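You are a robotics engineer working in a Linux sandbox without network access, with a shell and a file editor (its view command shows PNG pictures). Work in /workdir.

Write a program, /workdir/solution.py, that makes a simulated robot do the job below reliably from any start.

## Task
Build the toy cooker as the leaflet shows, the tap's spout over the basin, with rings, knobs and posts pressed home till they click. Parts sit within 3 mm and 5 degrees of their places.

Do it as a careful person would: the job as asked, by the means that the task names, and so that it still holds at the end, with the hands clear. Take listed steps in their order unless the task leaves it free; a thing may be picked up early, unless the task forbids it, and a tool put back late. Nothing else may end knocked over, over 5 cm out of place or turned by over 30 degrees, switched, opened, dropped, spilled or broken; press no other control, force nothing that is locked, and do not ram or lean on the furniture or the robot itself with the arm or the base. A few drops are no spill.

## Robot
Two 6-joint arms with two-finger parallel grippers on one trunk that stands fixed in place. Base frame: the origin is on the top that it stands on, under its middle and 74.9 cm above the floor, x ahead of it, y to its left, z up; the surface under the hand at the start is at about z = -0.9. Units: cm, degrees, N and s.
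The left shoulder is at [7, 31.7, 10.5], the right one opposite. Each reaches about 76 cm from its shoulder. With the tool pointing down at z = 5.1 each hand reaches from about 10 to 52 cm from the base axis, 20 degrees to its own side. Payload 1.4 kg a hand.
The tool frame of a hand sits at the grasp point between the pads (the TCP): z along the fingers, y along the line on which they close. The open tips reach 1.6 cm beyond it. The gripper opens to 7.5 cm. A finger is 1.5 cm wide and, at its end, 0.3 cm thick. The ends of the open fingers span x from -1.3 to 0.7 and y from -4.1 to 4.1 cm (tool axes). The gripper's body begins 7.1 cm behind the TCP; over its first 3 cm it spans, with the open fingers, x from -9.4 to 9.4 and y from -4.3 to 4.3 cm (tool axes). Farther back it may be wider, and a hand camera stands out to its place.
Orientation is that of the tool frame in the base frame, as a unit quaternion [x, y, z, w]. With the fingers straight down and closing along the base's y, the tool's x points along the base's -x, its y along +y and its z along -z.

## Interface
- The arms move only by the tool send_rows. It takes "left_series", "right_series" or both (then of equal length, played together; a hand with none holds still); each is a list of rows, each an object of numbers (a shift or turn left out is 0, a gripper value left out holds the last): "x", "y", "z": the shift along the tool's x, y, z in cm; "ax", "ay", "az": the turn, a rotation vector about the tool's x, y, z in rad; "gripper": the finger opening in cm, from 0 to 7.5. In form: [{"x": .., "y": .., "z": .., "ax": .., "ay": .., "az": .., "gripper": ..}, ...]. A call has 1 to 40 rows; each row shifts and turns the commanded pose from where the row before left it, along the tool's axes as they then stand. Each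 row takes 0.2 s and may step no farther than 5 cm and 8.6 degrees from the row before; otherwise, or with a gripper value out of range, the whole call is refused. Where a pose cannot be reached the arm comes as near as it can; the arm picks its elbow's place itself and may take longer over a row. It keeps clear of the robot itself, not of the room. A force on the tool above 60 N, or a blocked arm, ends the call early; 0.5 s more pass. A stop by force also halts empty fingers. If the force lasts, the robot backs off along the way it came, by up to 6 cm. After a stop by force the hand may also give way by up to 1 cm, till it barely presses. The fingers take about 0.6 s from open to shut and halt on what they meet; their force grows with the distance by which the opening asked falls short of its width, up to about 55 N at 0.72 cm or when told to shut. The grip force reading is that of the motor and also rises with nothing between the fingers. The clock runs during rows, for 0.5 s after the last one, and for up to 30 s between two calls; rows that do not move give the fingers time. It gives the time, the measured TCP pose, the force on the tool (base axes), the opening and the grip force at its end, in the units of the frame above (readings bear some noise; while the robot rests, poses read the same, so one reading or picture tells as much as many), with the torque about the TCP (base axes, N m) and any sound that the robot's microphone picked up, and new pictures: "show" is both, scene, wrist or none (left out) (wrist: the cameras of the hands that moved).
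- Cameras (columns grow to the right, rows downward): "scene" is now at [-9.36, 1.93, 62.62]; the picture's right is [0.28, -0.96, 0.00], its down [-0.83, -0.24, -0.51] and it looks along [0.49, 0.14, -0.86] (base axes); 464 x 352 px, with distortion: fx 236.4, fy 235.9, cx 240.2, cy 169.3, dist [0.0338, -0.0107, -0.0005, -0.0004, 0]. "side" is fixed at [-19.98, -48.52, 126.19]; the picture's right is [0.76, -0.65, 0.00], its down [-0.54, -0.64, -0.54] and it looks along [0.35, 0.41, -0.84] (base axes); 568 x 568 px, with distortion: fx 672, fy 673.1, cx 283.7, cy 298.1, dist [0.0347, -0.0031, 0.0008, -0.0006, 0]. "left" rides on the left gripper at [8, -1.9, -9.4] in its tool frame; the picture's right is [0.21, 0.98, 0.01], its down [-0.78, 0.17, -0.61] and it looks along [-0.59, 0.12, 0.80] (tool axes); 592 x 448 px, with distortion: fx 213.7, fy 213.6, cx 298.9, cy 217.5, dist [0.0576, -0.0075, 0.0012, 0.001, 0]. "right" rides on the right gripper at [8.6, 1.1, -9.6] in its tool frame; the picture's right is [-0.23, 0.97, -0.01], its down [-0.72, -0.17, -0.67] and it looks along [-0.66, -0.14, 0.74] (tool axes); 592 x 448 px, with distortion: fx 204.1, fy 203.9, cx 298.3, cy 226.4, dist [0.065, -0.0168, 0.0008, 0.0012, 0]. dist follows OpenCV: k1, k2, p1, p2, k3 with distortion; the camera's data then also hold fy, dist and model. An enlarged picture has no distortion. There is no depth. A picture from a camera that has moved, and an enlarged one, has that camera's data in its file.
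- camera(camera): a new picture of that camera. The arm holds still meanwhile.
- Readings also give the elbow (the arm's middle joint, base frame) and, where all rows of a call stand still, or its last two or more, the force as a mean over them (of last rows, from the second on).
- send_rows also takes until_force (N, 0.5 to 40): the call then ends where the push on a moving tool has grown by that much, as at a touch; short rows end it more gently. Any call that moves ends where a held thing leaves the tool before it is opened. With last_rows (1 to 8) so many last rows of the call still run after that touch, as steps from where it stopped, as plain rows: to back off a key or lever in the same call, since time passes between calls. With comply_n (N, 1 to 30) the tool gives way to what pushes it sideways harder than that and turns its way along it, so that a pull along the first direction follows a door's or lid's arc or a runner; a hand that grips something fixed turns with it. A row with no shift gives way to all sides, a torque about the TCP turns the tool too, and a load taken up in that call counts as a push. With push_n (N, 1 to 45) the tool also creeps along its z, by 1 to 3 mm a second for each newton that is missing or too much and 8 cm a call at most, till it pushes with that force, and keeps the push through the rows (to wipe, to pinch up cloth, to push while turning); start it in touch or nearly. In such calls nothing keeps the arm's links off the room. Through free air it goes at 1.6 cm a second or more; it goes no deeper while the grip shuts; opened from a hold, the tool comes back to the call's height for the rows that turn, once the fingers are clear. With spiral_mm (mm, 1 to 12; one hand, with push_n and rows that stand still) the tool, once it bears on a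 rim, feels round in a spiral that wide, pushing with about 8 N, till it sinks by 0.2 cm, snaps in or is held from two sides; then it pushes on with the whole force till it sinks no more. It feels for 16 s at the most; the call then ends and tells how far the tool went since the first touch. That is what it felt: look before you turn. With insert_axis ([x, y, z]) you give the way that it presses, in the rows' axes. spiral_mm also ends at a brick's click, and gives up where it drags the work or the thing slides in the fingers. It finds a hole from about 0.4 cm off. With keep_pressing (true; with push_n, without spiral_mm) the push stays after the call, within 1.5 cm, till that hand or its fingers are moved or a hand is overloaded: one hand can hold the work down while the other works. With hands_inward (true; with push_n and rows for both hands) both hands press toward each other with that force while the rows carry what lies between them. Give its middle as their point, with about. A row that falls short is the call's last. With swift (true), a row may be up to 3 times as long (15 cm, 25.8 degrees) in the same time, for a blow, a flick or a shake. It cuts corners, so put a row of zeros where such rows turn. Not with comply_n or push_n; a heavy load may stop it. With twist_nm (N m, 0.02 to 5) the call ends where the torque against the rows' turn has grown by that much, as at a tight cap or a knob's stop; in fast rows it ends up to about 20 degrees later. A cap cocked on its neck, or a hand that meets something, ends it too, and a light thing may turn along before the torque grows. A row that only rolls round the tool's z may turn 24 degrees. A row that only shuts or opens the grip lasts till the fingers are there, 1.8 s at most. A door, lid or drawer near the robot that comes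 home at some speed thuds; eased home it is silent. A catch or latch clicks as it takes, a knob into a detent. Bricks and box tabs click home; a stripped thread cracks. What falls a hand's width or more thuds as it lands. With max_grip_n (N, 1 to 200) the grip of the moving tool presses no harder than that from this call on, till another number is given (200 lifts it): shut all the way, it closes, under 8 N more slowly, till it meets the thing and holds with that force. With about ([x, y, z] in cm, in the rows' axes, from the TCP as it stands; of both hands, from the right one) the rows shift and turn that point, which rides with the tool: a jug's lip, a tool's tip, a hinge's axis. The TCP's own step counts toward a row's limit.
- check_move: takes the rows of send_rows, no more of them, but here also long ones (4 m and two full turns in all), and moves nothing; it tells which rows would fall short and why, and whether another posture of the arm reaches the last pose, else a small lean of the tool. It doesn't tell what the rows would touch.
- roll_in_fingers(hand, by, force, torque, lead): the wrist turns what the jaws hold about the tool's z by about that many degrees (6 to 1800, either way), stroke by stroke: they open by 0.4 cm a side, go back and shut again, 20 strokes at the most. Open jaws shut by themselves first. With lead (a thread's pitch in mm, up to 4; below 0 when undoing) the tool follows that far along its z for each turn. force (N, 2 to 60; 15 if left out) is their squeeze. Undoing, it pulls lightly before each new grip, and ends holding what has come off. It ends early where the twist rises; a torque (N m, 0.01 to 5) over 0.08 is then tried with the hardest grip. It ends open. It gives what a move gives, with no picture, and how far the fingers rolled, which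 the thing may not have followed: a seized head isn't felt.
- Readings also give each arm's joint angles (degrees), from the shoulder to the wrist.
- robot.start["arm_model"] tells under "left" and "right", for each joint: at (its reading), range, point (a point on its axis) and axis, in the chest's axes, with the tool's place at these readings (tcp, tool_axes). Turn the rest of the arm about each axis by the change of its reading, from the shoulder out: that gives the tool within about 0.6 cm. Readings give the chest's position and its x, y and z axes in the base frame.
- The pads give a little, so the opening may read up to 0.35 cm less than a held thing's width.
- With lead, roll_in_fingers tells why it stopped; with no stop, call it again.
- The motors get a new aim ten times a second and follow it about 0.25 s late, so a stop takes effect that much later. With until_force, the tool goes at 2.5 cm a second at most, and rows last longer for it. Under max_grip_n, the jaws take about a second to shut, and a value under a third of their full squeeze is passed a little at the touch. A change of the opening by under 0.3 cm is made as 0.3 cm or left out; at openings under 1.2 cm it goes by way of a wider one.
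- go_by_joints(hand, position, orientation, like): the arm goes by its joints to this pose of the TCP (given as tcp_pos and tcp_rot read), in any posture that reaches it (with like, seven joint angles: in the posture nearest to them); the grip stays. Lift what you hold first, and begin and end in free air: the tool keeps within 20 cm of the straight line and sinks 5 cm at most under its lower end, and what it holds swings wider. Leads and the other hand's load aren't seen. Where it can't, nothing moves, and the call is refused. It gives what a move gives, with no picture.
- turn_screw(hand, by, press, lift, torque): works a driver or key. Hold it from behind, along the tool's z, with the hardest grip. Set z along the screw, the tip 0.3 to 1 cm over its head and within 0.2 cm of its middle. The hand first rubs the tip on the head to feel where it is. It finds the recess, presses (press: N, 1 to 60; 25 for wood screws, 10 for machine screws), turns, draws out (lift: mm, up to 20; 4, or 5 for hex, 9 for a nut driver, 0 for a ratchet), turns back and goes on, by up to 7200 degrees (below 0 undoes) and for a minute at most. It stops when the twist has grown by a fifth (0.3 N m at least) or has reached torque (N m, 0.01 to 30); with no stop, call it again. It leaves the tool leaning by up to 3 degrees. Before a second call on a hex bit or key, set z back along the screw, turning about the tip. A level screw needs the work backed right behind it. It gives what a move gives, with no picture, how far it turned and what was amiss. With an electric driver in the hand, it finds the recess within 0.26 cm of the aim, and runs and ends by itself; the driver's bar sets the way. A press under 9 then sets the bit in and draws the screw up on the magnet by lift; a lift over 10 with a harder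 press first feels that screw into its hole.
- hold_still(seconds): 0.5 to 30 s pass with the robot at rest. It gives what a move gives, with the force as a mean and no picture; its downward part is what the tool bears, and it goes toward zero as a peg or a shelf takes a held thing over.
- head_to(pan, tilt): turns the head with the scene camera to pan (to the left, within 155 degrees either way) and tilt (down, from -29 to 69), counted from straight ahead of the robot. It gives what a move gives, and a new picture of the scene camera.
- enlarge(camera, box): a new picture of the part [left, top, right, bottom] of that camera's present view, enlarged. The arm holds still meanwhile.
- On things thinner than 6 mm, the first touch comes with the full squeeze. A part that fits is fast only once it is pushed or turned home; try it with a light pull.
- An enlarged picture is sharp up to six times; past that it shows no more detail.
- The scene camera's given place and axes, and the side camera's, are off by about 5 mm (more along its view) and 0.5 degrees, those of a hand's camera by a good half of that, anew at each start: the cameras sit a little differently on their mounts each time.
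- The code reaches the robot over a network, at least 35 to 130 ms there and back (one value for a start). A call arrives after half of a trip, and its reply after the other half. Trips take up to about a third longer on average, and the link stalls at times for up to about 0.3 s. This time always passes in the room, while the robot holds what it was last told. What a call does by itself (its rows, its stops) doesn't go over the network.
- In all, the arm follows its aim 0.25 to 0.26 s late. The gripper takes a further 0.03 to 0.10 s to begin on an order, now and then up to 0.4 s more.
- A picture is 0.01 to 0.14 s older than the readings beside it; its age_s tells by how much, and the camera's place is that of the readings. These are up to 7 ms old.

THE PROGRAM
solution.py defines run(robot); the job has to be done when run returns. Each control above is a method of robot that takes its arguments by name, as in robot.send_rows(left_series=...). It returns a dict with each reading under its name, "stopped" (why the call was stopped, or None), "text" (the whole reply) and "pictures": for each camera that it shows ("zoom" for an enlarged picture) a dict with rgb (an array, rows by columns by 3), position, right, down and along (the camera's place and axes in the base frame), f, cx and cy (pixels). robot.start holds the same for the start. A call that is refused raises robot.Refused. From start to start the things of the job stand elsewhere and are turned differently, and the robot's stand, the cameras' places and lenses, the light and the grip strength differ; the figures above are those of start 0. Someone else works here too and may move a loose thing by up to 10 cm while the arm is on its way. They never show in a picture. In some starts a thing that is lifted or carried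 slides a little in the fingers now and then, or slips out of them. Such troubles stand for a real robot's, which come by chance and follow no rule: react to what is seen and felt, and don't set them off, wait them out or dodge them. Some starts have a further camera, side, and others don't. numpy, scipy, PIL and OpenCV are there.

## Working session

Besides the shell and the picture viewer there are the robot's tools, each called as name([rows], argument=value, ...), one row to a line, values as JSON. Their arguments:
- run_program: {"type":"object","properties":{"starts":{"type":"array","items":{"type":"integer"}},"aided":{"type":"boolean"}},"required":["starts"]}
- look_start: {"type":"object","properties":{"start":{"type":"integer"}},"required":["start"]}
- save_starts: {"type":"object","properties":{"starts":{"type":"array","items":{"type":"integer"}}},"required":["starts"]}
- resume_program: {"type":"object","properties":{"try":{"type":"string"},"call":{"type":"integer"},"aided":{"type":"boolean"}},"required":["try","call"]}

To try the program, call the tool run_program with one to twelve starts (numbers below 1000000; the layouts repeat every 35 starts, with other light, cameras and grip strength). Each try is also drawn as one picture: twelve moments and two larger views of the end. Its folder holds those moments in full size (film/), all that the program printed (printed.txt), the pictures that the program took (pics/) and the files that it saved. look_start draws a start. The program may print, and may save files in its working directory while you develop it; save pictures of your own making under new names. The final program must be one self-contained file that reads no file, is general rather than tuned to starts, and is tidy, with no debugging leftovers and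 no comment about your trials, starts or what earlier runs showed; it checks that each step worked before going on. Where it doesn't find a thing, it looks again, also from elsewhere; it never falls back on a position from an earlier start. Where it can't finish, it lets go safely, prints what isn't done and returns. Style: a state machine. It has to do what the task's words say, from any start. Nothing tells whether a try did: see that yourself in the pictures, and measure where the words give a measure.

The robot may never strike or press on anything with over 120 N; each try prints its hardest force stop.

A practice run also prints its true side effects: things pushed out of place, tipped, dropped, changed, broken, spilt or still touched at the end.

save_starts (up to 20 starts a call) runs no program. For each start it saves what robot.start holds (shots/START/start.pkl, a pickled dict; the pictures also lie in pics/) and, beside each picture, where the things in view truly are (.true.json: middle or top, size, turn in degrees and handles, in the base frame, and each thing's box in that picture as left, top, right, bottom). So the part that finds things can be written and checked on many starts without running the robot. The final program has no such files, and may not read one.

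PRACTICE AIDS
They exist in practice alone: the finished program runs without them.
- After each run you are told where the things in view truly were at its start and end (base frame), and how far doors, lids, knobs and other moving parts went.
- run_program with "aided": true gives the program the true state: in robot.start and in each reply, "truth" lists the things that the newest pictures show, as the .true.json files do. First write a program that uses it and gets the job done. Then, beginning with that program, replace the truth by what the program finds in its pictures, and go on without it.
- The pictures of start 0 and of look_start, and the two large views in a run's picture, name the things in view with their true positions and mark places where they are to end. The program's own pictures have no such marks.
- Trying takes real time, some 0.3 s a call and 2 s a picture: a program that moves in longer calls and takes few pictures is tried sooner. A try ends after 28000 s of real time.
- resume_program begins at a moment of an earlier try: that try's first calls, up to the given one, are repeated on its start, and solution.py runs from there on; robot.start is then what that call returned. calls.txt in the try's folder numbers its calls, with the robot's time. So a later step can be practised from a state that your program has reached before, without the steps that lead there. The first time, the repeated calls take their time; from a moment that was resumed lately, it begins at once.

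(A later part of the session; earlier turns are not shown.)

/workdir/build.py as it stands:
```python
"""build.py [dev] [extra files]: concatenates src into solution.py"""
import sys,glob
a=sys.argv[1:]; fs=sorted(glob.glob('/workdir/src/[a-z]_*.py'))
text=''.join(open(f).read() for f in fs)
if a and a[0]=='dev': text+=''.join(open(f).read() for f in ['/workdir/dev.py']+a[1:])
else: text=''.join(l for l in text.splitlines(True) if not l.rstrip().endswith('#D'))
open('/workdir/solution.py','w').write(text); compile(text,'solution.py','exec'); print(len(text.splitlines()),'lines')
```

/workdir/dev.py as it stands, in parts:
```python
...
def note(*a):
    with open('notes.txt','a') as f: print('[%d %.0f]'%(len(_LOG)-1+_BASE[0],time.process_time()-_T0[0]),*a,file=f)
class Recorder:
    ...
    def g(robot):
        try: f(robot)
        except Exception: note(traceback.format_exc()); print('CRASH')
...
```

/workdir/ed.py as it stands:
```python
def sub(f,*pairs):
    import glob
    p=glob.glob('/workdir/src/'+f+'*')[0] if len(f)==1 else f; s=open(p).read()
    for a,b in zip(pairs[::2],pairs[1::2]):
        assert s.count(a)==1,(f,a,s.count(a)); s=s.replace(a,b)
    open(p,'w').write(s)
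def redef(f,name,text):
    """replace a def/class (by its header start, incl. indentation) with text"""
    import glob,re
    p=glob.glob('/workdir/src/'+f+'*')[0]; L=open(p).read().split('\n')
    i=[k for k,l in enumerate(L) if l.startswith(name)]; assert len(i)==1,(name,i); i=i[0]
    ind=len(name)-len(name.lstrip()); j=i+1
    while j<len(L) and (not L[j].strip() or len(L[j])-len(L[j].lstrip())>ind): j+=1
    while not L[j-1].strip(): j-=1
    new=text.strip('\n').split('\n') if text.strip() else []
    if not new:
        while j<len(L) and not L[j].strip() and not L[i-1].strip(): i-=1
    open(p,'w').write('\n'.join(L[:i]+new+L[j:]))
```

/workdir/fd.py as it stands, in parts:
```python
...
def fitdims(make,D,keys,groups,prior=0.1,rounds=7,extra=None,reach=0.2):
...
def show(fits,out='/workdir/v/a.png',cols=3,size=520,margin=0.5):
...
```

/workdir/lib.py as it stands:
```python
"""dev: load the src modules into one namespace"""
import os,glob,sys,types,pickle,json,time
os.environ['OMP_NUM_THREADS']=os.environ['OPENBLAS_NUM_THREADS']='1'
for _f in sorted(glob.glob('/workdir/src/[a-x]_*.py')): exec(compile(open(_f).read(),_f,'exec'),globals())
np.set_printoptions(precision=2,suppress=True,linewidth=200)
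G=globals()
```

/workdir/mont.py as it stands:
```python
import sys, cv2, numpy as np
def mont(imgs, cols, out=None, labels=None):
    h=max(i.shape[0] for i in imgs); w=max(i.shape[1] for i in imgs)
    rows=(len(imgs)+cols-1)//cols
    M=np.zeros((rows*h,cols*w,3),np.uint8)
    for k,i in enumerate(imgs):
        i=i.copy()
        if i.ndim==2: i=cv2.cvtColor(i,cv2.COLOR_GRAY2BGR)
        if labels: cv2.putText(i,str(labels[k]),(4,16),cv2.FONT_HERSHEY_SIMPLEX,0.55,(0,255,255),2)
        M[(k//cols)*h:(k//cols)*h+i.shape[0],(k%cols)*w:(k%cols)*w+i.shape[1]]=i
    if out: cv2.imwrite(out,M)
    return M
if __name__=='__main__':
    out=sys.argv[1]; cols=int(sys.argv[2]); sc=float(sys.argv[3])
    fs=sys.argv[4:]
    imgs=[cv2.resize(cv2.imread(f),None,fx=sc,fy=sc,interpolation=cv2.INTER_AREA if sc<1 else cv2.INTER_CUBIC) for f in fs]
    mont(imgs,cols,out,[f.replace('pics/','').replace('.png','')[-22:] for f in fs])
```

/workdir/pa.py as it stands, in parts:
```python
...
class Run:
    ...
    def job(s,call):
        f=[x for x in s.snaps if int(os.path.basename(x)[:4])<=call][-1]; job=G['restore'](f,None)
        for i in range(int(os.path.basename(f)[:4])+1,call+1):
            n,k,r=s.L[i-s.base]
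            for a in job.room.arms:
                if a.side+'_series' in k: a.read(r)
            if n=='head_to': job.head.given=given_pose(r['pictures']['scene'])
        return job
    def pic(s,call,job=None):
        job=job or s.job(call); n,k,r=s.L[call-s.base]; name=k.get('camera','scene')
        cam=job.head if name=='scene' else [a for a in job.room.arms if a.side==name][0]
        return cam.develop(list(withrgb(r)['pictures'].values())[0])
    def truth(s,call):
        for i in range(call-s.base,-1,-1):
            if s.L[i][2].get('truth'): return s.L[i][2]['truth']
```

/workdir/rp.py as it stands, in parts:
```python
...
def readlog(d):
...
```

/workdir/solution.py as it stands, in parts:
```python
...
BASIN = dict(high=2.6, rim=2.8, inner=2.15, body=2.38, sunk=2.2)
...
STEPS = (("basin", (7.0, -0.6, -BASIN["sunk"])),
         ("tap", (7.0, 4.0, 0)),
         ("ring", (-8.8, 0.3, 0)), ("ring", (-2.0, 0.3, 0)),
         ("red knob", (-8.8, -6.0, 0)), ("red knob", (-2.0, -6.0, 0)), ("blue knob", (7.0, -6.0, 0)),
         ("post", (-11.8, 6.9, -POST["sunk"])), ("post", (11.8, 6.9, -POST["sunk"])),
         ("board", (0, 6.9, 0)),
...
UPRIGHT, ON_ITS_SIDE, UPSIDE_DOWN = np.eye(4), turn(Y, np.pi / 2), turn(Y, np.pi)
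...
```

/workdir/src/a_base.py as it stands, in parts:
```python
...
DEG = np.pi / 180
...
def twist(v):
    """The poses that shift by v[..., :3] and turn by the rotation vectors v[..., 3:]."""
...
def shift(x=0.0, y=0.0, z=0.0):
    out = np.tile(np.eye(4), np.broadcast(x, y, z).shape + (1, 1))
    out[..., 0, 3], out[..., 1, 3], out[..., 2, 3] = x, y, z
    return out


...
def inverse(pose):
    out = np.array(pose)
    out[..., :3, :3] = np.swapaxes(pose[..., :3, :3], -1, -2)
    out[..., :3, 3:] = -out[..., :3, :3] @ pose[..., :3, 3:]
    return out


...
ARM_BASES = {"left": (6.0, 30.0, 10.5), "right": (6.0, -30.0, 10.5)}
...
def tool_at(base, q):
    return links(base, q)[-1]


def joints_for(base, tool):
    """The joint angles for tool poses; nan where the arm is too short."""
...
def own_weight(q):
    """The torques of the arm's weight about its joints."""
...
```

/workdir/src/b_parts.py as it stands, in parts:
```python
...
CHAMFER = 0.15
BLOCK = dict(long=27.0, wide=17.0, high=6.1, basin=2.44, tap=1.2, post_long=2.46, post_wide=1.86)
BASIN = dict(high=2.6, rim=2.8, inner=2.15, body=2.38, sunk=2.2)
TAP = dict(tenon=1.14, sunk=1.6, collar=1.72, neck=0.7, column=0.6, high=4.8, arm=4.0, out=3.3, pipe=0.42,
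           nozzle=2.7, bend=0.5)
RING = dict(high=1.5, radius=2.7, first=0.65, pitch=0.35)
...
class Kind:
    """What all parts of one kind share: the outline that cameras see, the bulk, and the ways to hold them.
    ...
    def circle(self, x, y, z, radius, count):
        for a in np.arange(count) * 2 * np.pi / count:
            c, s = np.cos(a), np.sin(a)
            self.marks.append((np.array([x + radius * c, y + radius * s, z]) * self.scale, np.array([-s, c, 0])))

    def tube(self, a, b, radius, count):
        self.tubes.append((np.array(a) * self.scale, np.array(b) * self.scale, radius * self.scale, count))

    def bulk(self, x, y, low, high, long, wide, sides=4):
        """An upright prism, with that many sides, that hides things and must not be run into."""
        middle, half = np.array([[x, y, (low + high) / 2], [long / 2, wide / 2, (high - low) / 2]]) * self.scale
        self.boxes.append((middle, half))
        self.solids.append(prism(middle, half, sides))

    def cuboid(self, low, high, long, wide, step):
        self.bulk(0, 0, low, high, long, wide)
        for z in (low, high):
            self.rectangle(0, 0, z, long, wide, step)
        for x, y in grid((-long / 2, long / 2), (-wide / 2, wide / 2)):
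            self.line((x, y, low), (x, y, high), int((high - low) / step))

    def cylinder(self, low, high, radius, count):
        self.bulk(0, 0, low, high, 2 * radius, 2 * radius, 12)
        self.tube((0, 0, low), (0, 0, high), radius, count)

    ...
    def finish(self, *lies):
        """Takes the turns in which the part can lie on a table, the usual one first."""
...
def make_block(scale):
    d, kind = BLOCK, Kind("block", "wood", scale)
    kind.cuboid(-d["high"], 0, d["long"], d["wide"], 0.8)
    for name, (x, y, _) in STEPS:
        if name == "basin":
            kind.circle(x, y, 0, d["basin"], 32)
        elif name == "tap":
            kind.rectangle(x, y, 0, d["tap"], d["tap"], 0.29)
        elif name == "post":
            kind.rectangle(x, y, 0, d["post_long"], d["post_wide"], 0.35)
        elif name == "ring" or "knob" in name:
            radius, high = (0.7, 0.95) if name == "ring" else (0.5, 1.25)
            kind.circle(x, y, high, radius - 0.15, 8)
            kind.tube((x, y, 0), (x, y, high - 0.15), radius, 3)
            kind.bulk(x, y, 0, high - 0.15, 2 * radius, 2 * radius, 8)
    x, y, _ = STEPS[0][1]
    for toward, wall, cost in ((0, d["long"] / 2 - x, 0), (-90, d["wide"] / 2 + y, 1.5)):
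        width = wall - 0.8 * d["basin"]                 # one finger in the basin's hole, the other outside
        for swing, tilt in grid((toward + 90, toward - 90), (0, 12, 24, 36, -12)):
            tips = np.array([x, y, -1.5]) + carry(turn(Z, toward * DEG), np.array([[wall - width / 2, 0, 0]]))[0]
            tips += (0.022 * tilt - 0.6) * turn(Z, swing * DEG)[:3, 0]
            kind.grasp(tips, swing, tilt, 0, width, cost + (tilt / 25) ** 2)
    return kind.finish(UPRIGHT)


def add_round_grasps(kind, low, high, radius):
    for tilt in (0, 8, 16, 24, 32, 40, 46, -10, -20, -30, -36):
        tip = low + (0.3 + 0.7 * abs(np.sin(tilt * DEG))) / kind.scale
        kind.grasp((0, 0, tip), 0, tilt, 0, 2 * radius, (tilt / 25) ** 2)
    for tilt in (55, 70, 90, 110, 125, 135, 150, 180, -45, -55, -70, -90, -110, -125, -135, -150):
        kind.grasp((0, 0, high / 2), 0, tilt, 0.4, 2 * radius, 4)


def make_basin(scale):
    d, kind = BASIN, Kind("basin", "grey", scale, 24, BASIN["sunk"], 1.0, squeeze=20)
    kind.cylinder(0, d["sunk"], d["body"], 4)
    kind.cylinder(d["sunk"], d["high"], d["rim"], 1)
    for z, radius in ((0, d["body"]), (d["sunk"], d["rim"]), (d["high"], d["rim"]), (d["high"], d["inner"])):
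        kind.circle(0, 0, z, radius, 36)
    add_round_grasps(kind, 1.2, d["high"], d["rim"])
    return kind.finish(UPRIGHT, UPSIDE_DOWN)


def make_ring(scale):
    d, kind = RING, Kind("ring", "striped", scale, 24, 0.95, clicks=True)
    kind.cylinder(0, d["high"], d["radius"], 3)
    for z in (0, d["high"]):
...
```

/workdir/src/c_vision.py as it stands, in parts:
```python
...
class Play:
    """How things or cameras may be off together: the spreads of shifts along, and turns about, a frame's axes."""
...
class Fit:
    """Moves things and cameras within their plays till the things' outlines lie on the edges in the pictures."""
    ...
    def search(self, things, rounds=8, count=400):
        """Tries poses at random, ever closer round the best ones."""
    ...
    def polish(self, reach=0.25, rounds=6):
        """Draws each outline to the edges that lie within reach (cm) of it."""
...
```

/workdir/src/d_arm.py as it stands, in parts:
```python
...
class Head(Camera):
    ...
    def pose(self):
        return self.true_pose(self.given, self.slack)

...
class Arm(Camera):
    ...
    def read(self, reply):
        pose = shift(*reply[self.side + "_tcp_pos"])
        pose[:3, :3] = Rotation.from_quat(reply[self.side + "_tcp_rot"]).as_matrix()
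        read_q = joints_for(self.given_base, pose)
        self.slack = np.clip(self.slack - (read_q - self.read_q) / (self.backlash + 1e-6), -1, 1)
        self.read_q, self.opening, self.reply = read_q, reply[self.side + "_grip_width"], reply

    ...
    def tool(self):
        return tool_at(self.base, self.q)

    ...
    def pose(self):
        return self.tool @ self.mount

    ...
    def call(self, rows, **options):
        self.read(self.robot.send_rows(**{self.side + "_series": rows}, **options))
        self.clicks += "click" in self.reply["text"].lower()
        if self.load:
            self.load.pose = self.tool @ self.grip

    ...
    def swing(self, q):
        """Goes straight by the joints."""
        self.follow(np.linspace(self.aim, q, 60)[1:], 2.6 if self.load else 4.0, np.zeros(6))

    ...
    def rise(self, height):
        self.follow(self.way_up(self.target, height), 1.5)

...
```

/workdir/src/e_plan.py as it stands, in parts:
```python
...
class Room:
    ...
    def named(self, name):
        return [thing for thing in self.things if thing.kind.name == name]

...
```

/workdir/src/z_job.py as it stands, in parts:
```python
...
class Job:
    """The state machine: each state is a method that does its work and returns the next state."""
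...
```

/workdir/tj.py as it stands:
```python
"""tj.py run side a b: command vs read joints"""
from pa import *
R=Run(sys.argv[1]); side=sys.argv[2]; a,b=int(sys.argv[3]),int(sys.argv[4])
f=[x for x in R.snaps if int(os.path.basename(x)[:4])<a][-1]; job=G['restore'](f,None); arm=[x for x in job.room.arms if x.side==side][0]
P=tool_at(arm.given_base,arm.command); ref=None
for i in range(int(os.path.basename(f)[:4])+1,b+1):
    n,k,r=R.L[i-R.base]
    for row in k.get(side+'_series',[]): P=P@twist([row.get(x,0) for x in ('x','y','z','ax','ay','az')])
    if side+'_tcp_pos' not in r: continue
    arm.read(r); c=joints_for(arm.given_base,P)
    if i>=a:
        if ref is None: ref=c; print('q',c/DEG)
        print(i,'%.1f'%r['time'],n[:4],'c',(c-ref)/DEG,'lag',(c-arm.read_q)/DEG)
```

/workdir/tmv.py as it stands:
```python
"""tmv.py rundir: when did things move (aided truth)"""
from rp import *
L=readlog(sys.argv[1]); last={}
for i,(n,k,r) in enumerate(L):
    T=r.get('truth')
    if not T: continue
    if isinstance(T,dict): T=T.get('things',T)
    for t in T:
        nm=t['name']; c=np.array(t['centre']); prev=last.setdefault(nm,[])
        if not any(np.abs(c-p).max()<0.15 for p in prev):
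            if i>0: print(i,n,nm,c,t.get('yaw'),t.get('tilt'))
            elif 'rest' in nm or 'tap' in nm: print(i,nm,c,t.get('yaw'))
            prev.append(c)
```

```bash
cd /workdir && python3 - <<'EOF'
from ed import *
sub('b','''TAP = dict(tenon=1.14, sunk=1.6, collar=1.72, neck=0.7, column=0.6, high=4.8, arm=4.0, out=3.3, pipe=0.42,
           nozzle=2.7, bend=0.5)''','''TAP = dict(tenon=1.14, sunk=1.6, collar=1.7, neck=0.72, column=0.66, high=4.8, arm=3.99, out=3.3, pipe=0.43,
           nozzle=2.62, bend=0.62)''',
'high=6.1, basin','high=6.45, body=6.1, basin',
'''    kind.cuboid(-d["high"], 0, d["long"], d["wide"], 0.8)
''','''    kind.cuboid(-d["body"], 0, d["long"], d["wide"], 0.8)
    kind.circle(0, 0, -d["high"], 1, 4)                 # where its feet meet the table
''')
EOF
cat > e3.py <<'EOF'
def run(robot):
    robot=Recorder(robot); job=Job(robot); arm=job.room.arms[1]
    arm.rise(8); arm.swing(np.array([0,5,95,50,0,0])*DEG)
    P=[tool_at(arm.given_base,arm.command)]; P0=P[0].copy()
    def go(tag,rows):
        if rows is None: arm.read(robot.hold_still(seconds=1.0))
        else:
            arm.call(rows)
            for row in rows: P[0]=P[0]@twist([row.get(x,0) for x in ('x','y','z','ax','ay','az')])
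        c=joints_for(arm.given_base,P[0]); R=tool_at(arm.given_base,arm.read_q)
        note(tag,'%.1f'%arm.reply['time'],(R-P[0])[:3,3]*10,'lag',(c-arm.read_q)/DEG)
    for i in range(4): go('hold',None)
    for i in range(5): go('zero1',[{'x':0.0}])
    for i in range(5): go('zero4',[{'x':0.0}]*4)
    for i in range(8): go('tiny',[{'x':0.002*(-1)**i}])
    for i in range(8): go('tiny4',[{'x':0.002*(-1)**i}]*4)
    for i in range(10): go('z1',[{'z':0.1}])
    for i in range(3): go('hold',None)
    for i in range(10): go('z4',[{'z':0.025}]*4)
    for i in range(8): go('z4+0',[{'z':0.025}]*4+[{'z':0.0}]*3)
EOF
python3 build.py dev e3.py
```

```text
1930 lines
```

run_program(starts=[12], aided=true)

```text
start 12: the program ran to its end; ended at 85 s after 63 calls; force stops 0; side effects: none; picture: runs/013_start12/film.png
truly, at the start (base frame, cm): toy cooker block middle [30.3, -4.2, 2.9], turned 79.0 degrees; toy sink basin middle [32.6, -30.8, 0.4], turned -171.0 degrees; toy tap middle [16.6, 24.1, 0.0], turned 119.0 degrees; tiled back board middle [41.8, 27.1, 4.8], turned 93.0 degrees; red toy plank middle [39.9, -46.5, -0.1], turned 73.0 degrees; toy hob ring middle [23.5, -35.3, -0.1], turned -13.0 degrees; toy hob ring middle [15.4, -53.0, -0.1], turned -151.0 degrees; red toy knob middle [21.3, -43.2, 0.1], turned -25.0 degrees; red toy knob middle [17.1, -22.5, 0.1], turned -119.0 degrees; blue toy knob middle [44.6, -11.2, 0.1], turned -42.0 degrees; grooved post middle [36.3, 35.2, 6.8], turned 93.0 degrees; grooved post middle [37.3, 18.5, 6.8], turned 93.0 degrees; parts rest middle [39.0, 27.0, 0.2], turned -87.0 degrees; leaflet middle [62.4, -16.5, 12.0], turned -99.0 degrees; pencil case middle [53.3, -66.2, 2.4], turned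 -115.0 degrees; ball of twine middle [77.9, 39.2, 2.6], turned -56.0 degrees
truly, at the end (base frame, cm): toy cooker block middle [30.3, -4.2, 2.9], turned 79.0 degrees; toy sink basin middle [32.6, -30.8, 0.4], turned -171.0 degrees; toy tap middle [16.6, 24.1, 0.0], turned 119.0 degrees; tiled back board middle [41.8, 27.1, 4.8], turned 93.0 degrees; red toy plank middle [39.9, -46.5, -0.1], turned 73.0 degrees; toy hob ring middle [23.5, -35.3, -0.1], turned -13.0 degrees; toy hob ring middle [15.4, -53.0, -0.1], turned -151.0 degrees; red toy knob middle [21.3, -43.2, 0.1], turned -25.0 degrees; red toy knob middle [17.1, -22.5, 0.1], turned -119.0 degrees; blue toy knob middle [44.6, -11.2, 0.1], turned -42.0 degrees; grooved post middle [36.3, 35.2, 6.8], turned 93.0 degrees; grooved post middle [37.3, 18.5, 6.8], turned 93.0 degrees; parts rest middle [39.0, 27.0, 0.2], turned -87.0 degrees; leaflet middle [62.4, -16.5, 12.0], turned -99.0 degrees; pencil case middle [53.3, -66.2, 2.4], turned -115.0 degrees; ball of twine middle [77.9, 39.2, 2.6], turned -56.0 degrees
```

```bash
cd /workdir && cut -d' ' -f3- runs/013_start12/notes.txt
```

```text
hold 6.5 [ 0.28 -0.8  -0.31] lag [ 0.2  -0.31  0.37 -0.34 -0.18  0.03]
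hold 8.2 [ 0.28 -0.8  -0.31] lag [ 0.2  -0.31  0.37 -0.34 -0.18  0.03]
hold 9.8 [ 0.28 -0.8  -0.31] lag [ 0.2  -0.31  0.37 -0.34 -0.18  0.03]
hold 11.4 [ 0.28 -0.8  -0.31] lag [ 0.2  -0.31  0.37 -0.34 -0.18  0.03]
zero1 12.3 [ 0.28 -0.8  -0.31] lag [ 0.2  -0.31  0.37 -0.34 -0.18  0.03]
zero1 13.1 [ 0.28 -0.8  -0.31] lag [ 0.2  -0.31  0.37 -0.34 -0.18  0.03]
zero1 13.9 [ 0.28 -0.8  -0.31] lag [ 0.2  -0.31  0.37 -0.34 -0.18  0.03]
zero1 14.8 [ 0.28 -0.8  -0.31] lag [ 0.2  -0.31  0.37 -0.34 -0.18  0.03]
zero1 15.6 [ 0.28 -0.8  -0.31] lag [ 0.2  -0.31  0.37 -0.34 -0.18  0.03]
zero4 17.1 [ 0.28 -0.8  -0.31] lag [ 0.2  -0.31  0.37 -0.34 -0.18  0.03]
zero4 18.5 [ 0.28 -0.8  -0.31] lag [ 0.2  -0.31  0.37 -0.34 -0.18  0.03]
zero4 19.9 [ 0.28 -0.8  -0.31] lag [ 0.2  -0.31  0.37 -0.34 -0.18  0.03]
zero4 21.3 [ 0.28 -0.8  -0.31] lag [ 0.2  -0.31  0.37 -0.34 -0.18  0.03]
zero4 22.8 [ 0.28 -0.8  -0.31] lag [ 0.2  -0.31  0.37 -0.34 -0.18  0.03]
tiny 23.6 [ 0.29 -0.8  -0.3 ] lag [ 0.2  -0.32  0.38 -0.34 -0.18  0.03]
tiny 24.5 [ 0.28 -0.8  -0.31] lag [ 0.2  -0.31  0.37 -0.34 -0.18  0.03]
tiny 25.3 [ 0.29 -0.8  -0.3 ] lag [ 0.2  -0.32  0.38 -0.34 -0.18  0.03]
tiny 26.2 [ 0.28 -0.8  -0.31] lag [ 0.2  -0.31  0.37 -0.34 -0.18  0.03]
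tiny 27.0 [ 0.29 -0.8  -0.3 ] lag [ 0.2  -0.32  0.38 -0.34 -0.18  0.03]
tiny 27.8 [ 0.28 -0.8  -0.31] lag [ 0.2  -0.31  0.37 -0.34 -0.18  0.03]
tiny 28.6 [ 0.29 -0.8  -0.3 ] lag [ 0.2  -0.32  0.38 -0.34 -0.18  0.03]
tiny 29.5 [ 0.28 -0.8  -0.31] lag [ 0.2  -0.31  0.37 -0.34 -0.18  0.03]
tiny4 30.9 [ 0.34 -0.8  -0.27] lag [ 0.2  -0.33  0.4  -0.35 -0.18  0.03]
tiny4 32.3 [ 0.28 -0.8  -0.31] lag [ 0.2  -0.31  0.37 -0.34 -0.18  0.03]
tiny4 33.8 [ 0.34 -0.8  -0.27] lag [ 0.2  -0.33  0.4  -0.35 -0.18  0.03]
tiny4 35.2 [ 0.28 -0.8  -0.31] lag [ 0.2  -0.31  0.37 -0.34 -0.18  0.03]
tiny4 36.6 [ 0.34 -0.8  -0.27] lag [ 0.2  -0.33  0.4  -0.35 -0.18  0.03]
tiny4 38.0 [ 0.28 -0.8  -0.31] lag [ 0.2  -0.31  0.37 -0.34 -0.18  0.03]
tiny4 39.5 [ 0.34 -0.8  -0.27] lag [ 0.2  -0.33  0.4  -0.35 -0.18  0.03]
tiny4 40.9 [ 0.28 -0.8  -0.31] lag [ 0.2  -0.31  0.37 -0.34 -0.18  0.03]
z1 41.8 [-0.14 -0.9  -0.96] lag [ 0.21 -0.34  0.3  -0.39 -0.19  0.04]
z1 42.6 [-0.16 -1.   -0.3 ] lag [ 0.17 -0.22  0.27 -0.34 -0.06  0.04]
z1 43.4 [ 0.13 -0.6   0.96] lag [ 0.1  -0.2   0.5  -0.47 -0.02 -0.02]
z1 44.3 [-0.19 -0.2   1.01] lag [ 0.03 -0.03  0.29 -0.32 -0.02  0.03]
z1 45.1 [-0.2  -0.4   1.97] lag [ 0.07  0.08  0.33 -0.34 -0.04  0.06]
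z1 46.0 [-0.22 -0.5   2.73] lag [ 0.09  0.17  0.37 -0.36 -0.04  0.07]
z1 46.8 [-0.63 -0.6   1.88] lag [ 0.1   0.28  0.06 -0.15 -0.05  0.09]
z1 47.7 [-0.75 -0.8   1.94] lag [ 0.14  0.3   0.04 -0.16 -0.07  0.12]
z1 48.5 [-0.56 -0.4   2.1 ] lag [ 0.07  0.36 -0.02 -0.04 -0.04  0.06]
z1 49.3 [-0.58 -0.5   2.35] lag [ 0.09  0.36  0.03 -0.1  -0.04  0.07]
hold 51.0 [-0.58 -0.5   2.35] lag [ 0.09  0.36  0.03 -0.1  -0.04  0.07]
hold 52.6 [-0.58 -0.5   2.35] lag [ 0.09  0.36  0.03 -0.1  -0.04  0.07]
hold 54.2 [-0.58 -0.5   2.35] lag [ 0.09  0.36  0.03 -0.1  -0.04  0.07]
z4 55.7 [-0.5   0.    2.71] lag [ 0.    0.34  0.14 -0.18  0.    0.  ]
z4 57.1 [-1.11 -0.2   2.57] lag [ 0.03  0.38  0.1  -0.3  -0.02  0.03]
z4 58.6 [-0.93 -0.3   3.23] lag [ 0.05  0.43  0.15 -0.29 -0.03  0.04]
z4 60.0 [-1.04 -0.5   3.28] lag [ 0.09  0.36  0.28 -0.46 -0.04  0.07]
z4 61.5 [-1.06 -0.6   4.14] lag [ 0.1   0.46  0.33 -0.49 -0.05  0.09]
z4 62.9 [-1.47 -0.4   3.5 ] lag [ 0.07  0.46  0.22 -0.49 -0.04  0.06]
z4 64.3 [-1.29  0.2   3.55] lag [-0.03  0.42  0.27 -0.51 -0.01  0.08]
z4 65.8 [-1.4  -0.2   4.31] lag [ 0.03  0.54  0.27 -0.52 -0.02  0.03]
z4 67.2 [-1.32 -0.6   3.27] lag [ 0.1   0.43  0.19 -0.44 -0.05  0.09]
z4 68.7 [-1.63 -0.2   3.72] lag [ 0.03  0.6   0.07 -0.38 -0.02  0.03]
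z4+0 70.7 [-0.95 -0.4   3.38] lag [ 0.07  0.36  0.3  -0.48 -0.03  0.06]
z4+0 72.8 [-1.47 -0.6   4.24] lag [ 0.1   0.47  0.37 -0.66 -0.05  0.09]
z4+0 74.8 [-1.58 -0.4   4.99] lag [ 0.07  0.59  0.37 -0.66 -0.03  0.06]
z4+0 76.8 [-2.3  -0.2   4.35] lag [ 0.03  0.75  0.04 -0.5  -0.02  0.03]
z4+0 78.8 [-2.11 -0.1   3.71] lag [ 0.02  0.62  0.08 -0.51 -0.01  0.01]
z4+0 80.9 [-2.63 -0.1   4.56] lag [ 0.02  0.73  0.15 -0.69 -0.01  0.01]
z4+0 83.0 [-2.74  0.1   3.72] lag [-0.02  0.45  0.4  -1.02 -0.02  0.1 ]
z4+0 85.0 [-2.76 -0.2   4.78] lag [ 0.03  0.67  0.3  -0.9  -0.02  0.03]
```

```bash
cd /workdir && sed -i "s#'c',(c-ref)/DEG,'lag',(c-arm.read_q)/DEG)#'c',(P-tool_at(arm.given_base,ref))[:3,3]*10,'off',(tool_at(arm.given_base,arm.read_q)-P)[:3,3]*10,untwist(tool_at(arm.given_base,arm.read_q)@inverse(P))[3:]/DEG,len(k.get(side+'_series',[])))#" tj.py && python3 tj.py 012_start12 left 132 159;  python3 tj.py 012_start12 right 78 108
```

```text
q [-77.72 -10.02 130.6   13.6   58.15 -40.41]
132 303.4 send c [0. 0. 0.] off [-0.77  0.05  1.43] [-0.05  0.23 -0.16] 7
135 305.9 send c [ -0.25   0.01 -10.37] off [-1.22  0.35 -0.1 ] [0.33 0.06 0.01] 5
136 307.3 send c [  0.95  -0.37 -10.28] off [-1.42 -0.18 -0.39] [ 0.26  0.24 -0.15] 4
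137 308.8 send c [  1.64   0.51 -10.02] off [-1.91 -0.36 -0.25] [ 0.16  0.17 -0.06] 4
140 310.9 send c [  0.48   0.44 -13.12] off [-1.15 -0.18  0.85] [ 0.    0.14 -0.  ] 4
141 312.4 send c [ -0.43  -0.02 -14.33] off [-0.43  0.37  1.06] [-0.12  0.03  0.14] 4
142 313.8 send c [ -1.28  -0.62 -14.57] off [-0.19  1.18 -0.2 ] [0.08 0.04 0.2 ] 4
143 315.3 send c [ -1.76  -1.56 -13.3 ] off [-0.21  1.42 -1.57] [0.35 0.15 0.2 ] 4
144 317.0 send c [ -1.85  -1.88 -15.27] off [-0.02  1.74 -0.  ] [0.69 0.24 0.17] 5
145 318.6 send c [ -1.95  -2.1  -17.23] off [ 0.38 -0.14  1.86] [0.01 0.02 0.32] 5
146 320.2 send c [ -2.43  -0.32 -20.3 ] off [ 0.76 -1.73  4.73] [-0.81 -0.32  0.48] 5
147 321.9 send c [ -2.55  -0.36 -24.31] off [ 1.49 -2.19  8.84] [-1.11 -0.71  0.45] 5
148 323.7 send c [ -2.71  -0.4  -29.31] off [ 2.74 -3.34 13.64] [-1.77 -1.22  0.74] 6
149 325.7 send c [ -2.12  -0.21 -10.29] off [ 0.25  1.37 -3.08] [1.02 0.06 0.29] 7
150 327.2 send c [-1.25 -1.16 -7.37] off [-0.62  1.42 -3.  ] [1.18 0.02 0.11] 4
151 328.6 send c [-0.37 -1.27 -7.48] off [-1.2   1.62 -3.19] [1.3  0.04 0.04] 4
154 331.0 send c [ -0.77  -1.57 -10.11] off [-0.6   0.52 -0.76] [ 0.34  0.24 -0.03] 5
155 332.5 send c [ -0.67  -0.6  -12.36] off [-0.4  -0.35 -0.01] [-0.08  0.11 -0.04] 4
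156 333.9 send c [ -1.47  -0.03 -13.04] off [-0.9   0.48 -0.93] [ 0.14  0.26 -0.13] 4
157 335.4 send c [ -1.36  -1.12 -12.19] off [-0.71  1.27 -1.88] [ 0.46  0.39 -0.07] 4
158 337.0 send c [ -1.46  -1.78 -14.14] off [-0.51 -0.27  0.77] [ 0.15  0.27 -0.2 ] 5
159 338.4 send c [ -1.76  -0.35 -16.21] off [ 0.39 -0.69  0.94] [-0.24  0.08 -0.19] 4
q [ -1.07  -3.19 113.09  59.58  -1.04  -0.43]
78 199.7 send c [ 0. -0.  0.] off [-0.72  0.75  1.12] [ 0.13 -0.4   0.17] 23
79 201.7 send c [ -0.18   0.16 -30.05] off [0.06 0.79 2.87] [ 0.13 -0.28  0.17] 7
80 203.2 send c [ -0.27  -0.81 -32.91] off [-0.65  0.76  1.73] [ 0.17 -0.1  -0.07] 4
82 205.4 send c [  5.02  -2.21 -55.98] off [0.37 1.25 3.1 ] [ 0.31 -0.34 -0.18] 6
84 207.6 send c [  7.79  -2.19 -75.93] off [-0.41  0.24  2.64] [ 0.31 -0.34 -0.18] 6
85 209.0 send c [  8.79  -1.85 -75.74] off [-1.11 -0.1   1.26] [-0.   -0.18 -0.11] 4
86 210.5 send c [  9.52  -0.77 -74.34] off [-1.63 -0.08  0.46] [-0.17 -0.13 -0.1 ] 4
87 212.9 send c [  9.52  -0.77 -74.34] off [-1.73 -0.08  0.46] [-0.16 -0.13 -0.21] 2
88 215.0 send c [  9.78  -0.88 -54.25] off [-2.7   0.03 -2.14] [-0.16  0.34 -0.22] 7
89 216.6 send c [ 10.02  -0.99 -34.17] off [-2.04 -0.26 -1.81] [-0.15  0.23 -0.33] 5
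90 218.5 send c [ 36.87  -1.85 -16.63] off [-1.49  0.4  -1.05] [0.   0.57 0.16] 6
91 222.7 send c [ 12.06 351.75  68.61] off [-1.07 -1.1   1.31] [ 0.14 -0.2  -0.  ] 18
92 224.6 send c [  2.53 339.66  42.95] off [-0.55  0.48  2.37] [ 0.47 -0.25  0.15] 6
93 226.8 send c [  2.18 340.55  13.02] off [-1.19 -0.7  -1.4 ] [-0.28  0.31 -0.  ] 8
94 228.3 send c [  2.84 341.64  14.43] off [-0.85 -0.89 -1.01] [-0.2   0.4  -0.05] 4
97 230.7 send c [  2.04 341.38   5.4 ] off [-1.26 -0.63 -1.89] [-0.11  0.19  0.05] 5
98 232.1 send c [  2.09 341.3    5.88] off [-1.51 -0.55  0.64] [0.11 0.23 0.13] 4
99 233.5 send c [  2.5  341.09   3.36] off [-0.42 -1.54  0.86] [ 0.22  0.21 -0.01] 4
102 235.9 send c [  1.44 340.11   1.49] off [-0.76 -1.76  2.12] [0.15 0.08 0.02] 5
103 237.3 send c [  0.67 341.34   0.01] off [-0.78 -1.29  2.9 ] [ 0.42 -0.21 -0.06] 4
104 238.9 send c [  0.57 340.97  -0.76] off [-0.69 -1.32  2.08] [ 0.24 -0.07 -0.17] 4
105 240.3 send c [  0.76 340.78   0.09] off [-0.48 -1.53  1.53] [-0.02 -0.11 -0.18] 4
106 242.0 send c [  0.65 340.94  -1.87] off [-0.57 -1.3   3.39] [-0.26 -0.13 -0.05] 5
107 243.6 send c [  0.36 340.99  -3.83] off [-0.78 -1.34 -0.55] [-0.33  0.06 -0.12] 5
108 245.2 send c [  0.69 341.07  -6.79] off [-0.01 -0.12  0.3 ] [-0.19 -0.07 -0.02] 5
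```

```bash
cd /workdir && python3 - <<'EOF'
from rp import *
L=readlog('/workdir/runs/013_start12')
print(L[3][2].keys())
for i in range(30,52):
    r=L[i][2]; print(i,r['right_tcp_pos'],r['right_tcp_rot'],r['right_joint angles'],r['right_elbow'],r['chest position'],r['left_tcp_pos'])
EOF
```

```text
dict_keys(['stopped', 'text', 'time', 'left_tcp_pos', 'left_tcp_rot', 'left_contact_force', 'left_mean force', 'left_moment', 'left_grip_width', 'left_finger_force', 'left_joint angles', 'left_elbow', 'right_tcp_pos', 'right_tcp_rot', 'right_contact_force', 'right_mean force', 'right_moment', 'right_grip_width', 'right_finger_force', 'right_joint angles', 'right_elbow', 'chest position', 'chest axes', 'head pan, tilt', 'truth', 'pictures'])
30 [43.96, -30.08, 15.92] [0.001, 0.964, 0.001, 0.265] [-0.1, 5.1, 0.0, 94.0, 50.2, 89.9, 0.0] [10.4, -29.99, 36.79] [0.02, -0.0, 10.48] [39.73, 29.54, 10.94]
31 [43.96, -30.08, 15.92] [0.001, 0.964, 0.001, 0.265] [-0.1, 5.1, 0.0, 94.0, 50.2, 89.9, 0.0] [10.4, -29.99, 36.79] [0.02, -0.0, 10.48] [39.73, 29.54, 10.94]
32 [43.96, -30.08, 15.92] [0.001, 0.964, 0.001, 0.265] [-0.1, 5.1, 0.0, 94.0, 50.2, 89.9, 0.0] [10.4, -29.99, 36.79] [0.02, -0.0, 10.48] [39.73, 29.54, 10.94]
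33 [43.97, -30.09, 15.77] [0.001, 0.965, 0.001, 0.264] [-0.2, 5.1, 0.0, 94.4, 49.9, 89.9, -0.1] [10.4, -29.99, 36.79] [0.02, -0.0, 10.48] [39.73, 29.55, 10.94]
34 [44.02, -30.1, 15.75] [0.001, 0.964, 0.0, 0.265] [-0.2, 5.1, 0.0, 94.4, 49.7, 89.9, -0.1] [10.4, -29.99, 36.79] [0.02, -0.0, 10.48] [39.73, 29.54, 10.94]
35 [44.1, -30.06, 15.79] [0.001, 0.964, 0.0, 0.266] [-0.2, 5.1, 0.0, 94.4, 49.5, 89.9, -0.1] [10.4, -29.99, 36.79] [0.02, -0.0, 10.48] [39.73, 29.54, 10.94]
36 [44.12, -30.02, 15.71] [0.0, 0.964, 0.0, 0.267] [0.0, 5.1, 0.0, 94.6, 49.3, 90.0, -0.1] [10.4, -29.99, 36.79] [0.02, -0.0, 10.48] [39.73, 29.54, 10.94]
37 [44.17, -30.04, 15.72] [0.0, 0.963, 0.0, 0.268] [-0.1, 5.1, 0.0, 94.6, 49.2, 89.9, -0.1] [10.4, -29.99, 36.79] [0.02, -0.0, 10.48] [39.73, 29.54, 10.94]
38 [44.22, -30.05, 15.71] [0.0, 0.963, 0.0, 0.269] [-0.1, 5.1, 0.0, 94.6, 49.0, 89.9, -0.1] [10.4, -29.99, 36.79] [0.02, -0.0, 10.48] [39.73, 29.54, 10.94]
39 [44.23, -30.06, 15.54] [0.0, 0.963, 0.0, 0.269] [-0.1, 5.2, 0.0, 95.0, 48.7, 89.9, -0.1] [10.4, -29.99, 36.79] [0.02, -0.0, 10.48] [39.73, 29.54, 10.94]
40 [44.27, -30.08, 15.46] [0.0, 0.963, 0.0, 0.269] [-0.1, 5.2, 0.0, 95.2, 48.4, 89.9, -0.1] [10.4, -29.99, 36.79] [0.02, -0.0, 10.48] [39.73, 29.54, 10.94]
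41 [44.34, -30.04, 15.39] [0.0, 0.963, 0.0, 0.27] [0.0, 5.3, 0.0, 95.2, 48.2, 90.0, -0.1] [10.4, -29.99, 36.79] [0.02, -0.0, 10.48] [39.73, 29.54, 10.94]
42 [44.39, -30.05, 15.33] [0.0, 0.963, 0.0, 0.27] [-0.1, 5.4, 0.0, 95.2, 48.1, 89.9, -0.1] [10.52, -29.99, 36.78] [0.02, -0.0, 10.48] [39.73, 29.54, 10.94]
43 [44.39, -30.05, 15.33] [0.0, 0.963, 0.0, 0.27] [-0.1, 5.4, 0.0, 95.2, 48.1, 89.9, -0.1] [10.52, -29.99, 36.78] [0.02, -0.0, 10.48] [39.73, 29.54, 10.94]
44 [44.39, -30.05, 15.33] [0.0, 0.963, 0.0, 0.27] [-0.1, 5.4, 0.0, 95.2, 48.1, 89.9, -0.1] [10.52, -29.99, 36.78] [0.02, -0.0, 10.48] [39.73, 29.54, 10.94]
45 [44.39, -30.05, 15.33] [0.0, 0.963, 0.0, 0.27] [-0.1, 5.4, 0.0, 95.2, 48.1, 89.9, -0.1] [10.52, -29.99, 36.78] [0.02, -0.0, 10.48] [39.73, 29.54, 10.94]
46 [44.45, -30.0, 15.28] [0.0, 0.963, 0.0, 0.27] [0.0, 5.5, 0.0, 95.2, 48.0, 89.9, -0.1] [10.52, -29.99, 36.78] [0.02, -0.0, 10.48] [39.73, 29.54, 10.94]
47 [44.44, -30.02, 15.18] [0.0, 0.963, 0.0, 0.269] [0.0, 5.5, 0.0, 95.4, 47.8, 89.9, -0.1] [10.52, -29.99, 36.78] [0.02, -0.0, 10.48] [39.73, 29.54, 10.94]
48 [44.51, -30.03, 15.16] [0.0, 0.963, 0.0, 0.27] [-0.1, 5.6, 0.0, 95.5, 47.6, 89.9, -0.1] [10.62, -30.0, 36.79] [0.02, -0.0, 10.48] [39.73, 29.54, 10.94]
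49 [44.55, -30.05, 15.08] [0.0, 0.963, 0.0, 0.269] [-0.1, 5.7, 0.0, 95.5, 47.6, 89.9, -0.1] [10.62, -30.0, 36.79] [0.02, -0.0, 10.48] [39.73, 29.54, 10.94]
50 [44.6, -30.06, 15.08] [0.0, 0.963, 0.0, 0.27] [-0.1, 5.7, 0.0, 95.5, 47.4, 89.9, -0.1] [10.62, -30.0, 36.79] [0.02, -0.0, 10.48] [39.73, 29.54, 10.94]
51 [44.61, -30.04, 14.93] [0.0, 0.963, 0.0, 0.269] [-0.1, 5.9, 0.0, 95.5, 47.4, 89.9, -0.1] [10.69, -30.01, 36.8] [0.02, -0.0, 10.48] [39.73, 29.54, 10.94]
```

```bash
cd /workdir && cat > tf.py <<'EOF'
from pa import *
def series(d,side):
    L=readlog('/workdir/runs/'+d); base=shift(*ARM_BASES[side])
    def rd(r):
        p=shift(*r[side+'_tcp_pos']); p[:3,:3]=Rotation.from_quat(r[side+'_tcp_rot']).as_matrix(); return p
    P=rd(L[0][2]); out=[]
    for i,(n,k,r) in enumerate(L):
        if n=='go_by_joints' and k['hand']==side:
            P=shift(*k['position']); P[:3,:3]=Rotation.from_quat(k['orientation']).as_matrix(); out.append((i,joints_for(base,P[None]),joints_for(base,rd(r))))
        if side+'_series' in k:
            ps=[]
            for row in k[side+'_series']: P=P@twist([row.get(x,0) for x in ('x','y','z','ax','ay','az')]); ps.append(P)
            out.append((i,joints_for(base,np.array(ps)),joints_for(base,rd(r))))
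    return out
if __name__=='__main__':
  for d,side,last in (('012_start12','left',144),('012_start12','right',107),('011_start5','left',999),('011_start5','right',999),('011_start28','left',999),('011_start28','right',999)):
    S=[s for s in series(d,side) if s[0]<=last and s[0]>8]
    lag=np.array([c[-1]-q for i,c,q in S])[1:]/DEG; mv=np.diff([q for i,c,q in S],axis=0)/DEG; g=own_weight(np.array([q for i,c,q in S]))[1:]
    print(d,side)
    for j in range(6):
        m=abs(mv[:,j])>1.0; A=np.c_[np.ones(m.sum()),np.sign(mv[m,j]),g[m,j]]; x=np.linalg.lstsq(np.vstack([A,.1*np.eye(3)]),np.r_[lag[m,j],0,0,0],rcond=None)[0]
        print('  j',j,m.sum(),x,'res %.2f'%np.std(lag[m,j]-A@x))
EOF
python3 tf.py
```

```text
012_start12 left
  j 0 15 [0.02 0.09 0.  ] res 0.27
  j 1 18 [-0.1   0.22  0.01] res 0.22
  j 2 21 [-0.63  0.14  0.13] res 0.27
  j 3 20 [-0.1   0.23 -0.2 ] res 0.26
  j 4 14 [-0.04  0.2  -0.43] res 0.18
  j 5 14 [ 0.2   0.19 -0.  ] res 0.20
012_start12 right
  j 0 12 [-0.02  0.13  0.  ] res 0.14
  j 1 22 [0.07 0.25 0.02] res 0.16
  j 2 24 [-0.66  0.14  0.1 ] res 0.29
  j 3 26 [ 0.07  0.2  -0.3 ] res 0.17
  j 4 11 [-0.    0.1  -0.49] res 0.20
  j 5 10 [-0.1   0.26  0.  ] res 0.15
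011_start5 left
  j 0 37 [-0.07  0.17  0.  ] res 0.23
  j 1 38 [-0.43  0.17  0.05] res 0.20
  j 2 38 [ 0.37  0.16 -0.02] res 0.30
  j 3 34 [-0.21  0.08  0.08] res 0.22
  j 4 38 [ 0.06  0.2  -0.29] res 0.19
  j 5 38 [-0.01  0.2  -0.  ] res 0.24
011_start5 right
  j 0 38 [-0.01  0.11  0.  ] res 0.22
  j 1 37 [-0.08  0.1   0.02] res 0.16
  j 2 39 [ 1.21  0.15 -0.18] res 0.28
  j 3 35 [ 0.02  0.11 -0.36] res 0.23
  j 4 37 [-0.    0.24 -0.28] res 0.17
  j 5 39 [-0.    0.27 -0.  ] res 0.24
011_start28 left
  j 0 39 [0.22 0.16 0.  ] res 0.23
  j 1 41 [ 0.34  0.25 -0.06] res 0.22
  j 2 41 [ 0.44  0.23 -0.09] res 0.26
  j 3 36 [ 0.08  0.09 -0.13] res 0.26
  j 4 38 [-0.15  0.23 -0.4 ] res 0.21
  j 5 40 [0.12 0.21 0.  ] res 0.23
011_start28 right
  j 0 40 [-0.07  0.24  0.  ] res 0.18
  j 1 39 [ 0.07  0.21 -0.03] res 0.21
  j 2 38 [ 0.32  0.09 -0.05] res 0.31
  j 3 38 [0.02 0.14 0.07] res 0.27
  j 4 38 [-0.02  0.28 -0.06] res 0.22
  j 5 41 [0.06 0.34 0.  ] res 0.20
```

```bash
cd /workdir
cat > t5.py <<'EOF'
from fd import *
R=Run('012_start12'); 
from mont import mont
mont([R.pic(i).rgb[:,:,::-1] for i in (83,101,114)],3,'/workdir/v/a.png')
EOF
python3 t5.py
```

```text
(no output)
```

View /workdir/v/a.png

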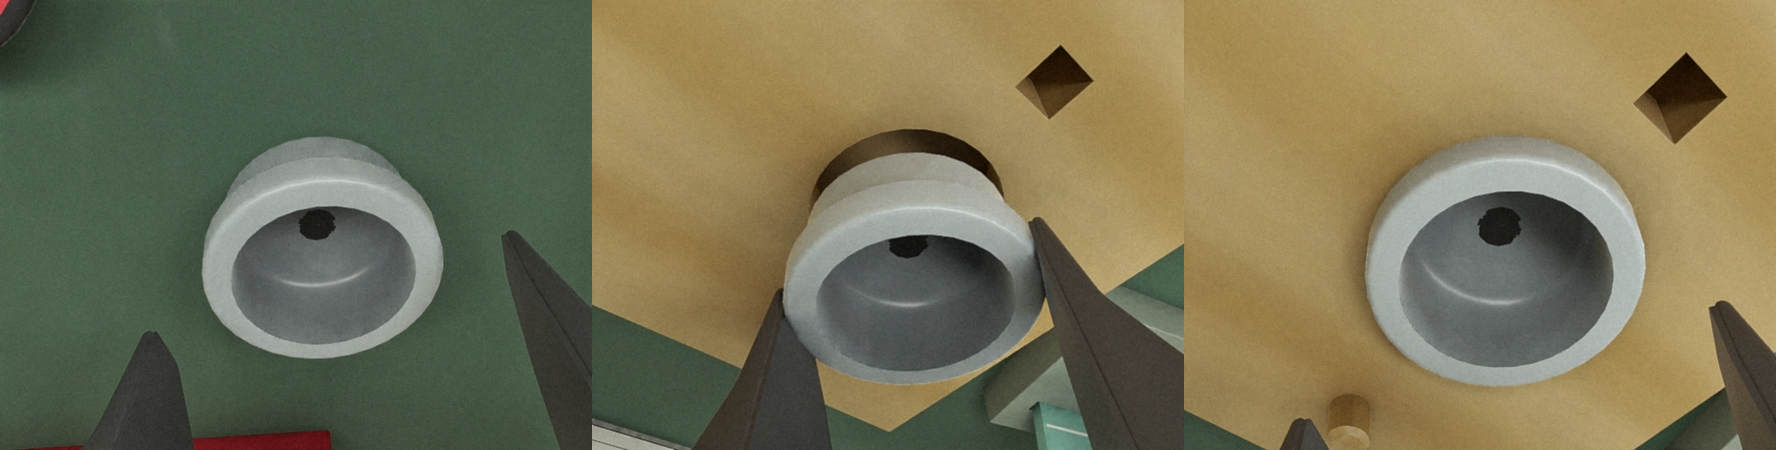

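```bash
cd /workdir && python3 - <<'EOF'
from ed import *
sub('b','BASIN = dict(high=2.6, rim=2.8, inner=2.15, body=2.38, sunk=2.2)','BASIN = dict(high=2.6, rim=2.8, inner=2.15, body=2.38, sunk=1.7, foot=0.2, floor=0.3, drain=0.5)')
redef('b','def make_basin','''
def make_basin(scale):
    d, kind = BASIN, Kind("basin", "grey", scale, 24, BASIN["sunk"], 0.4, squeeze=20)
    kind.cylinder(d["foot"], d["sunk"], d["body"], 4)
    kind.tube((0, 0, d["sunk"]), (0, 0, d["high"]), d["rim"], 3)
    kind.bulk(0, 0, d["sunk"], d["high"] - 0.05, 2 * d["rim"], 2 * d["rim"], 12)
    kind.circle(0, 0, 0, d["body"] - d["foot"], 12)
    for z, radius in ((d["foot"], d["body"]), (d["sunk"], d["rim"]), (d["high"] - 0.04, d["rim"] - 0.04),
                      (d["high"], d["inner"])):
        kind.circle(0, 0, z, radius, 36)
    add_round_grasps(kind, d["sunk"] - 0.3, d["high"], d["rim"])
    return kind.finish(UPRIGHT, UPSIDE_DOWN)
''')
EOF
cat > t5.py <<'EOF'
from fd import *
R=Run('012_start12'); gs=[]
for c in (83,101,114,139):
    job=R.job(c); t=job.room.named('basin')[0]; arm=job.room.arms[1]; ps=[R.pic(c)]; blk=job.room.block
    if c==101: t.pose=arm.tool@arm.grip
    if c>101:
        Fit(ps+[R.pic(c-1)],[blk],[Play([blk],arm.tool if c<130 else job.room.arms[0].tool,.2,.3)],[t]).search([blk]).polish()
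        t.pose=blk.pose@shift(*np.array(STEPS[0][1])*blk.kind.scale)
    Fit(ps,[t],[Play([t],t.pose,.3 if c<110 else .05,0)],[blk]).search([t]).polish()
    gs.append((ps,t,[Play([t],t.pose,.2,(1,1,0) if c==101 else 0)],[blk]))
fits=fitdims(make_basin,BASIN,['inner','body','sunk','foot'],gs)
for g in gs: print((inverse(g[3][0].pose)@g[1].pose)[:3,3]/g[1].kind.scale)
show(fits,cols=4,size=400)
EOF
python3 t5.py
```

```text
inner=2.145(0.002), body=2.399(0.009), sunk=1.790(0.006), foot=0.298(0.019)
q 0.80 [-0.03  0.01  0.03  0.    0.    0.  ]
q 0.74 [-0.03 -0.03  0.03  0.01 -0.01 -0.  ]
q 0.81 [ 0.03  0.02 -0.05 -0.   -0.    0.  ]
q 0.59 [ 0.04 -0.01 -0.01  0.    0.   -0.  ]
[-25.94  -7.68  -6.49]
[ 6.95 -0.37  0.77]
[ 6.95 -0.69 -1.84]
[ 6.99 -0.64 -1.79]
```

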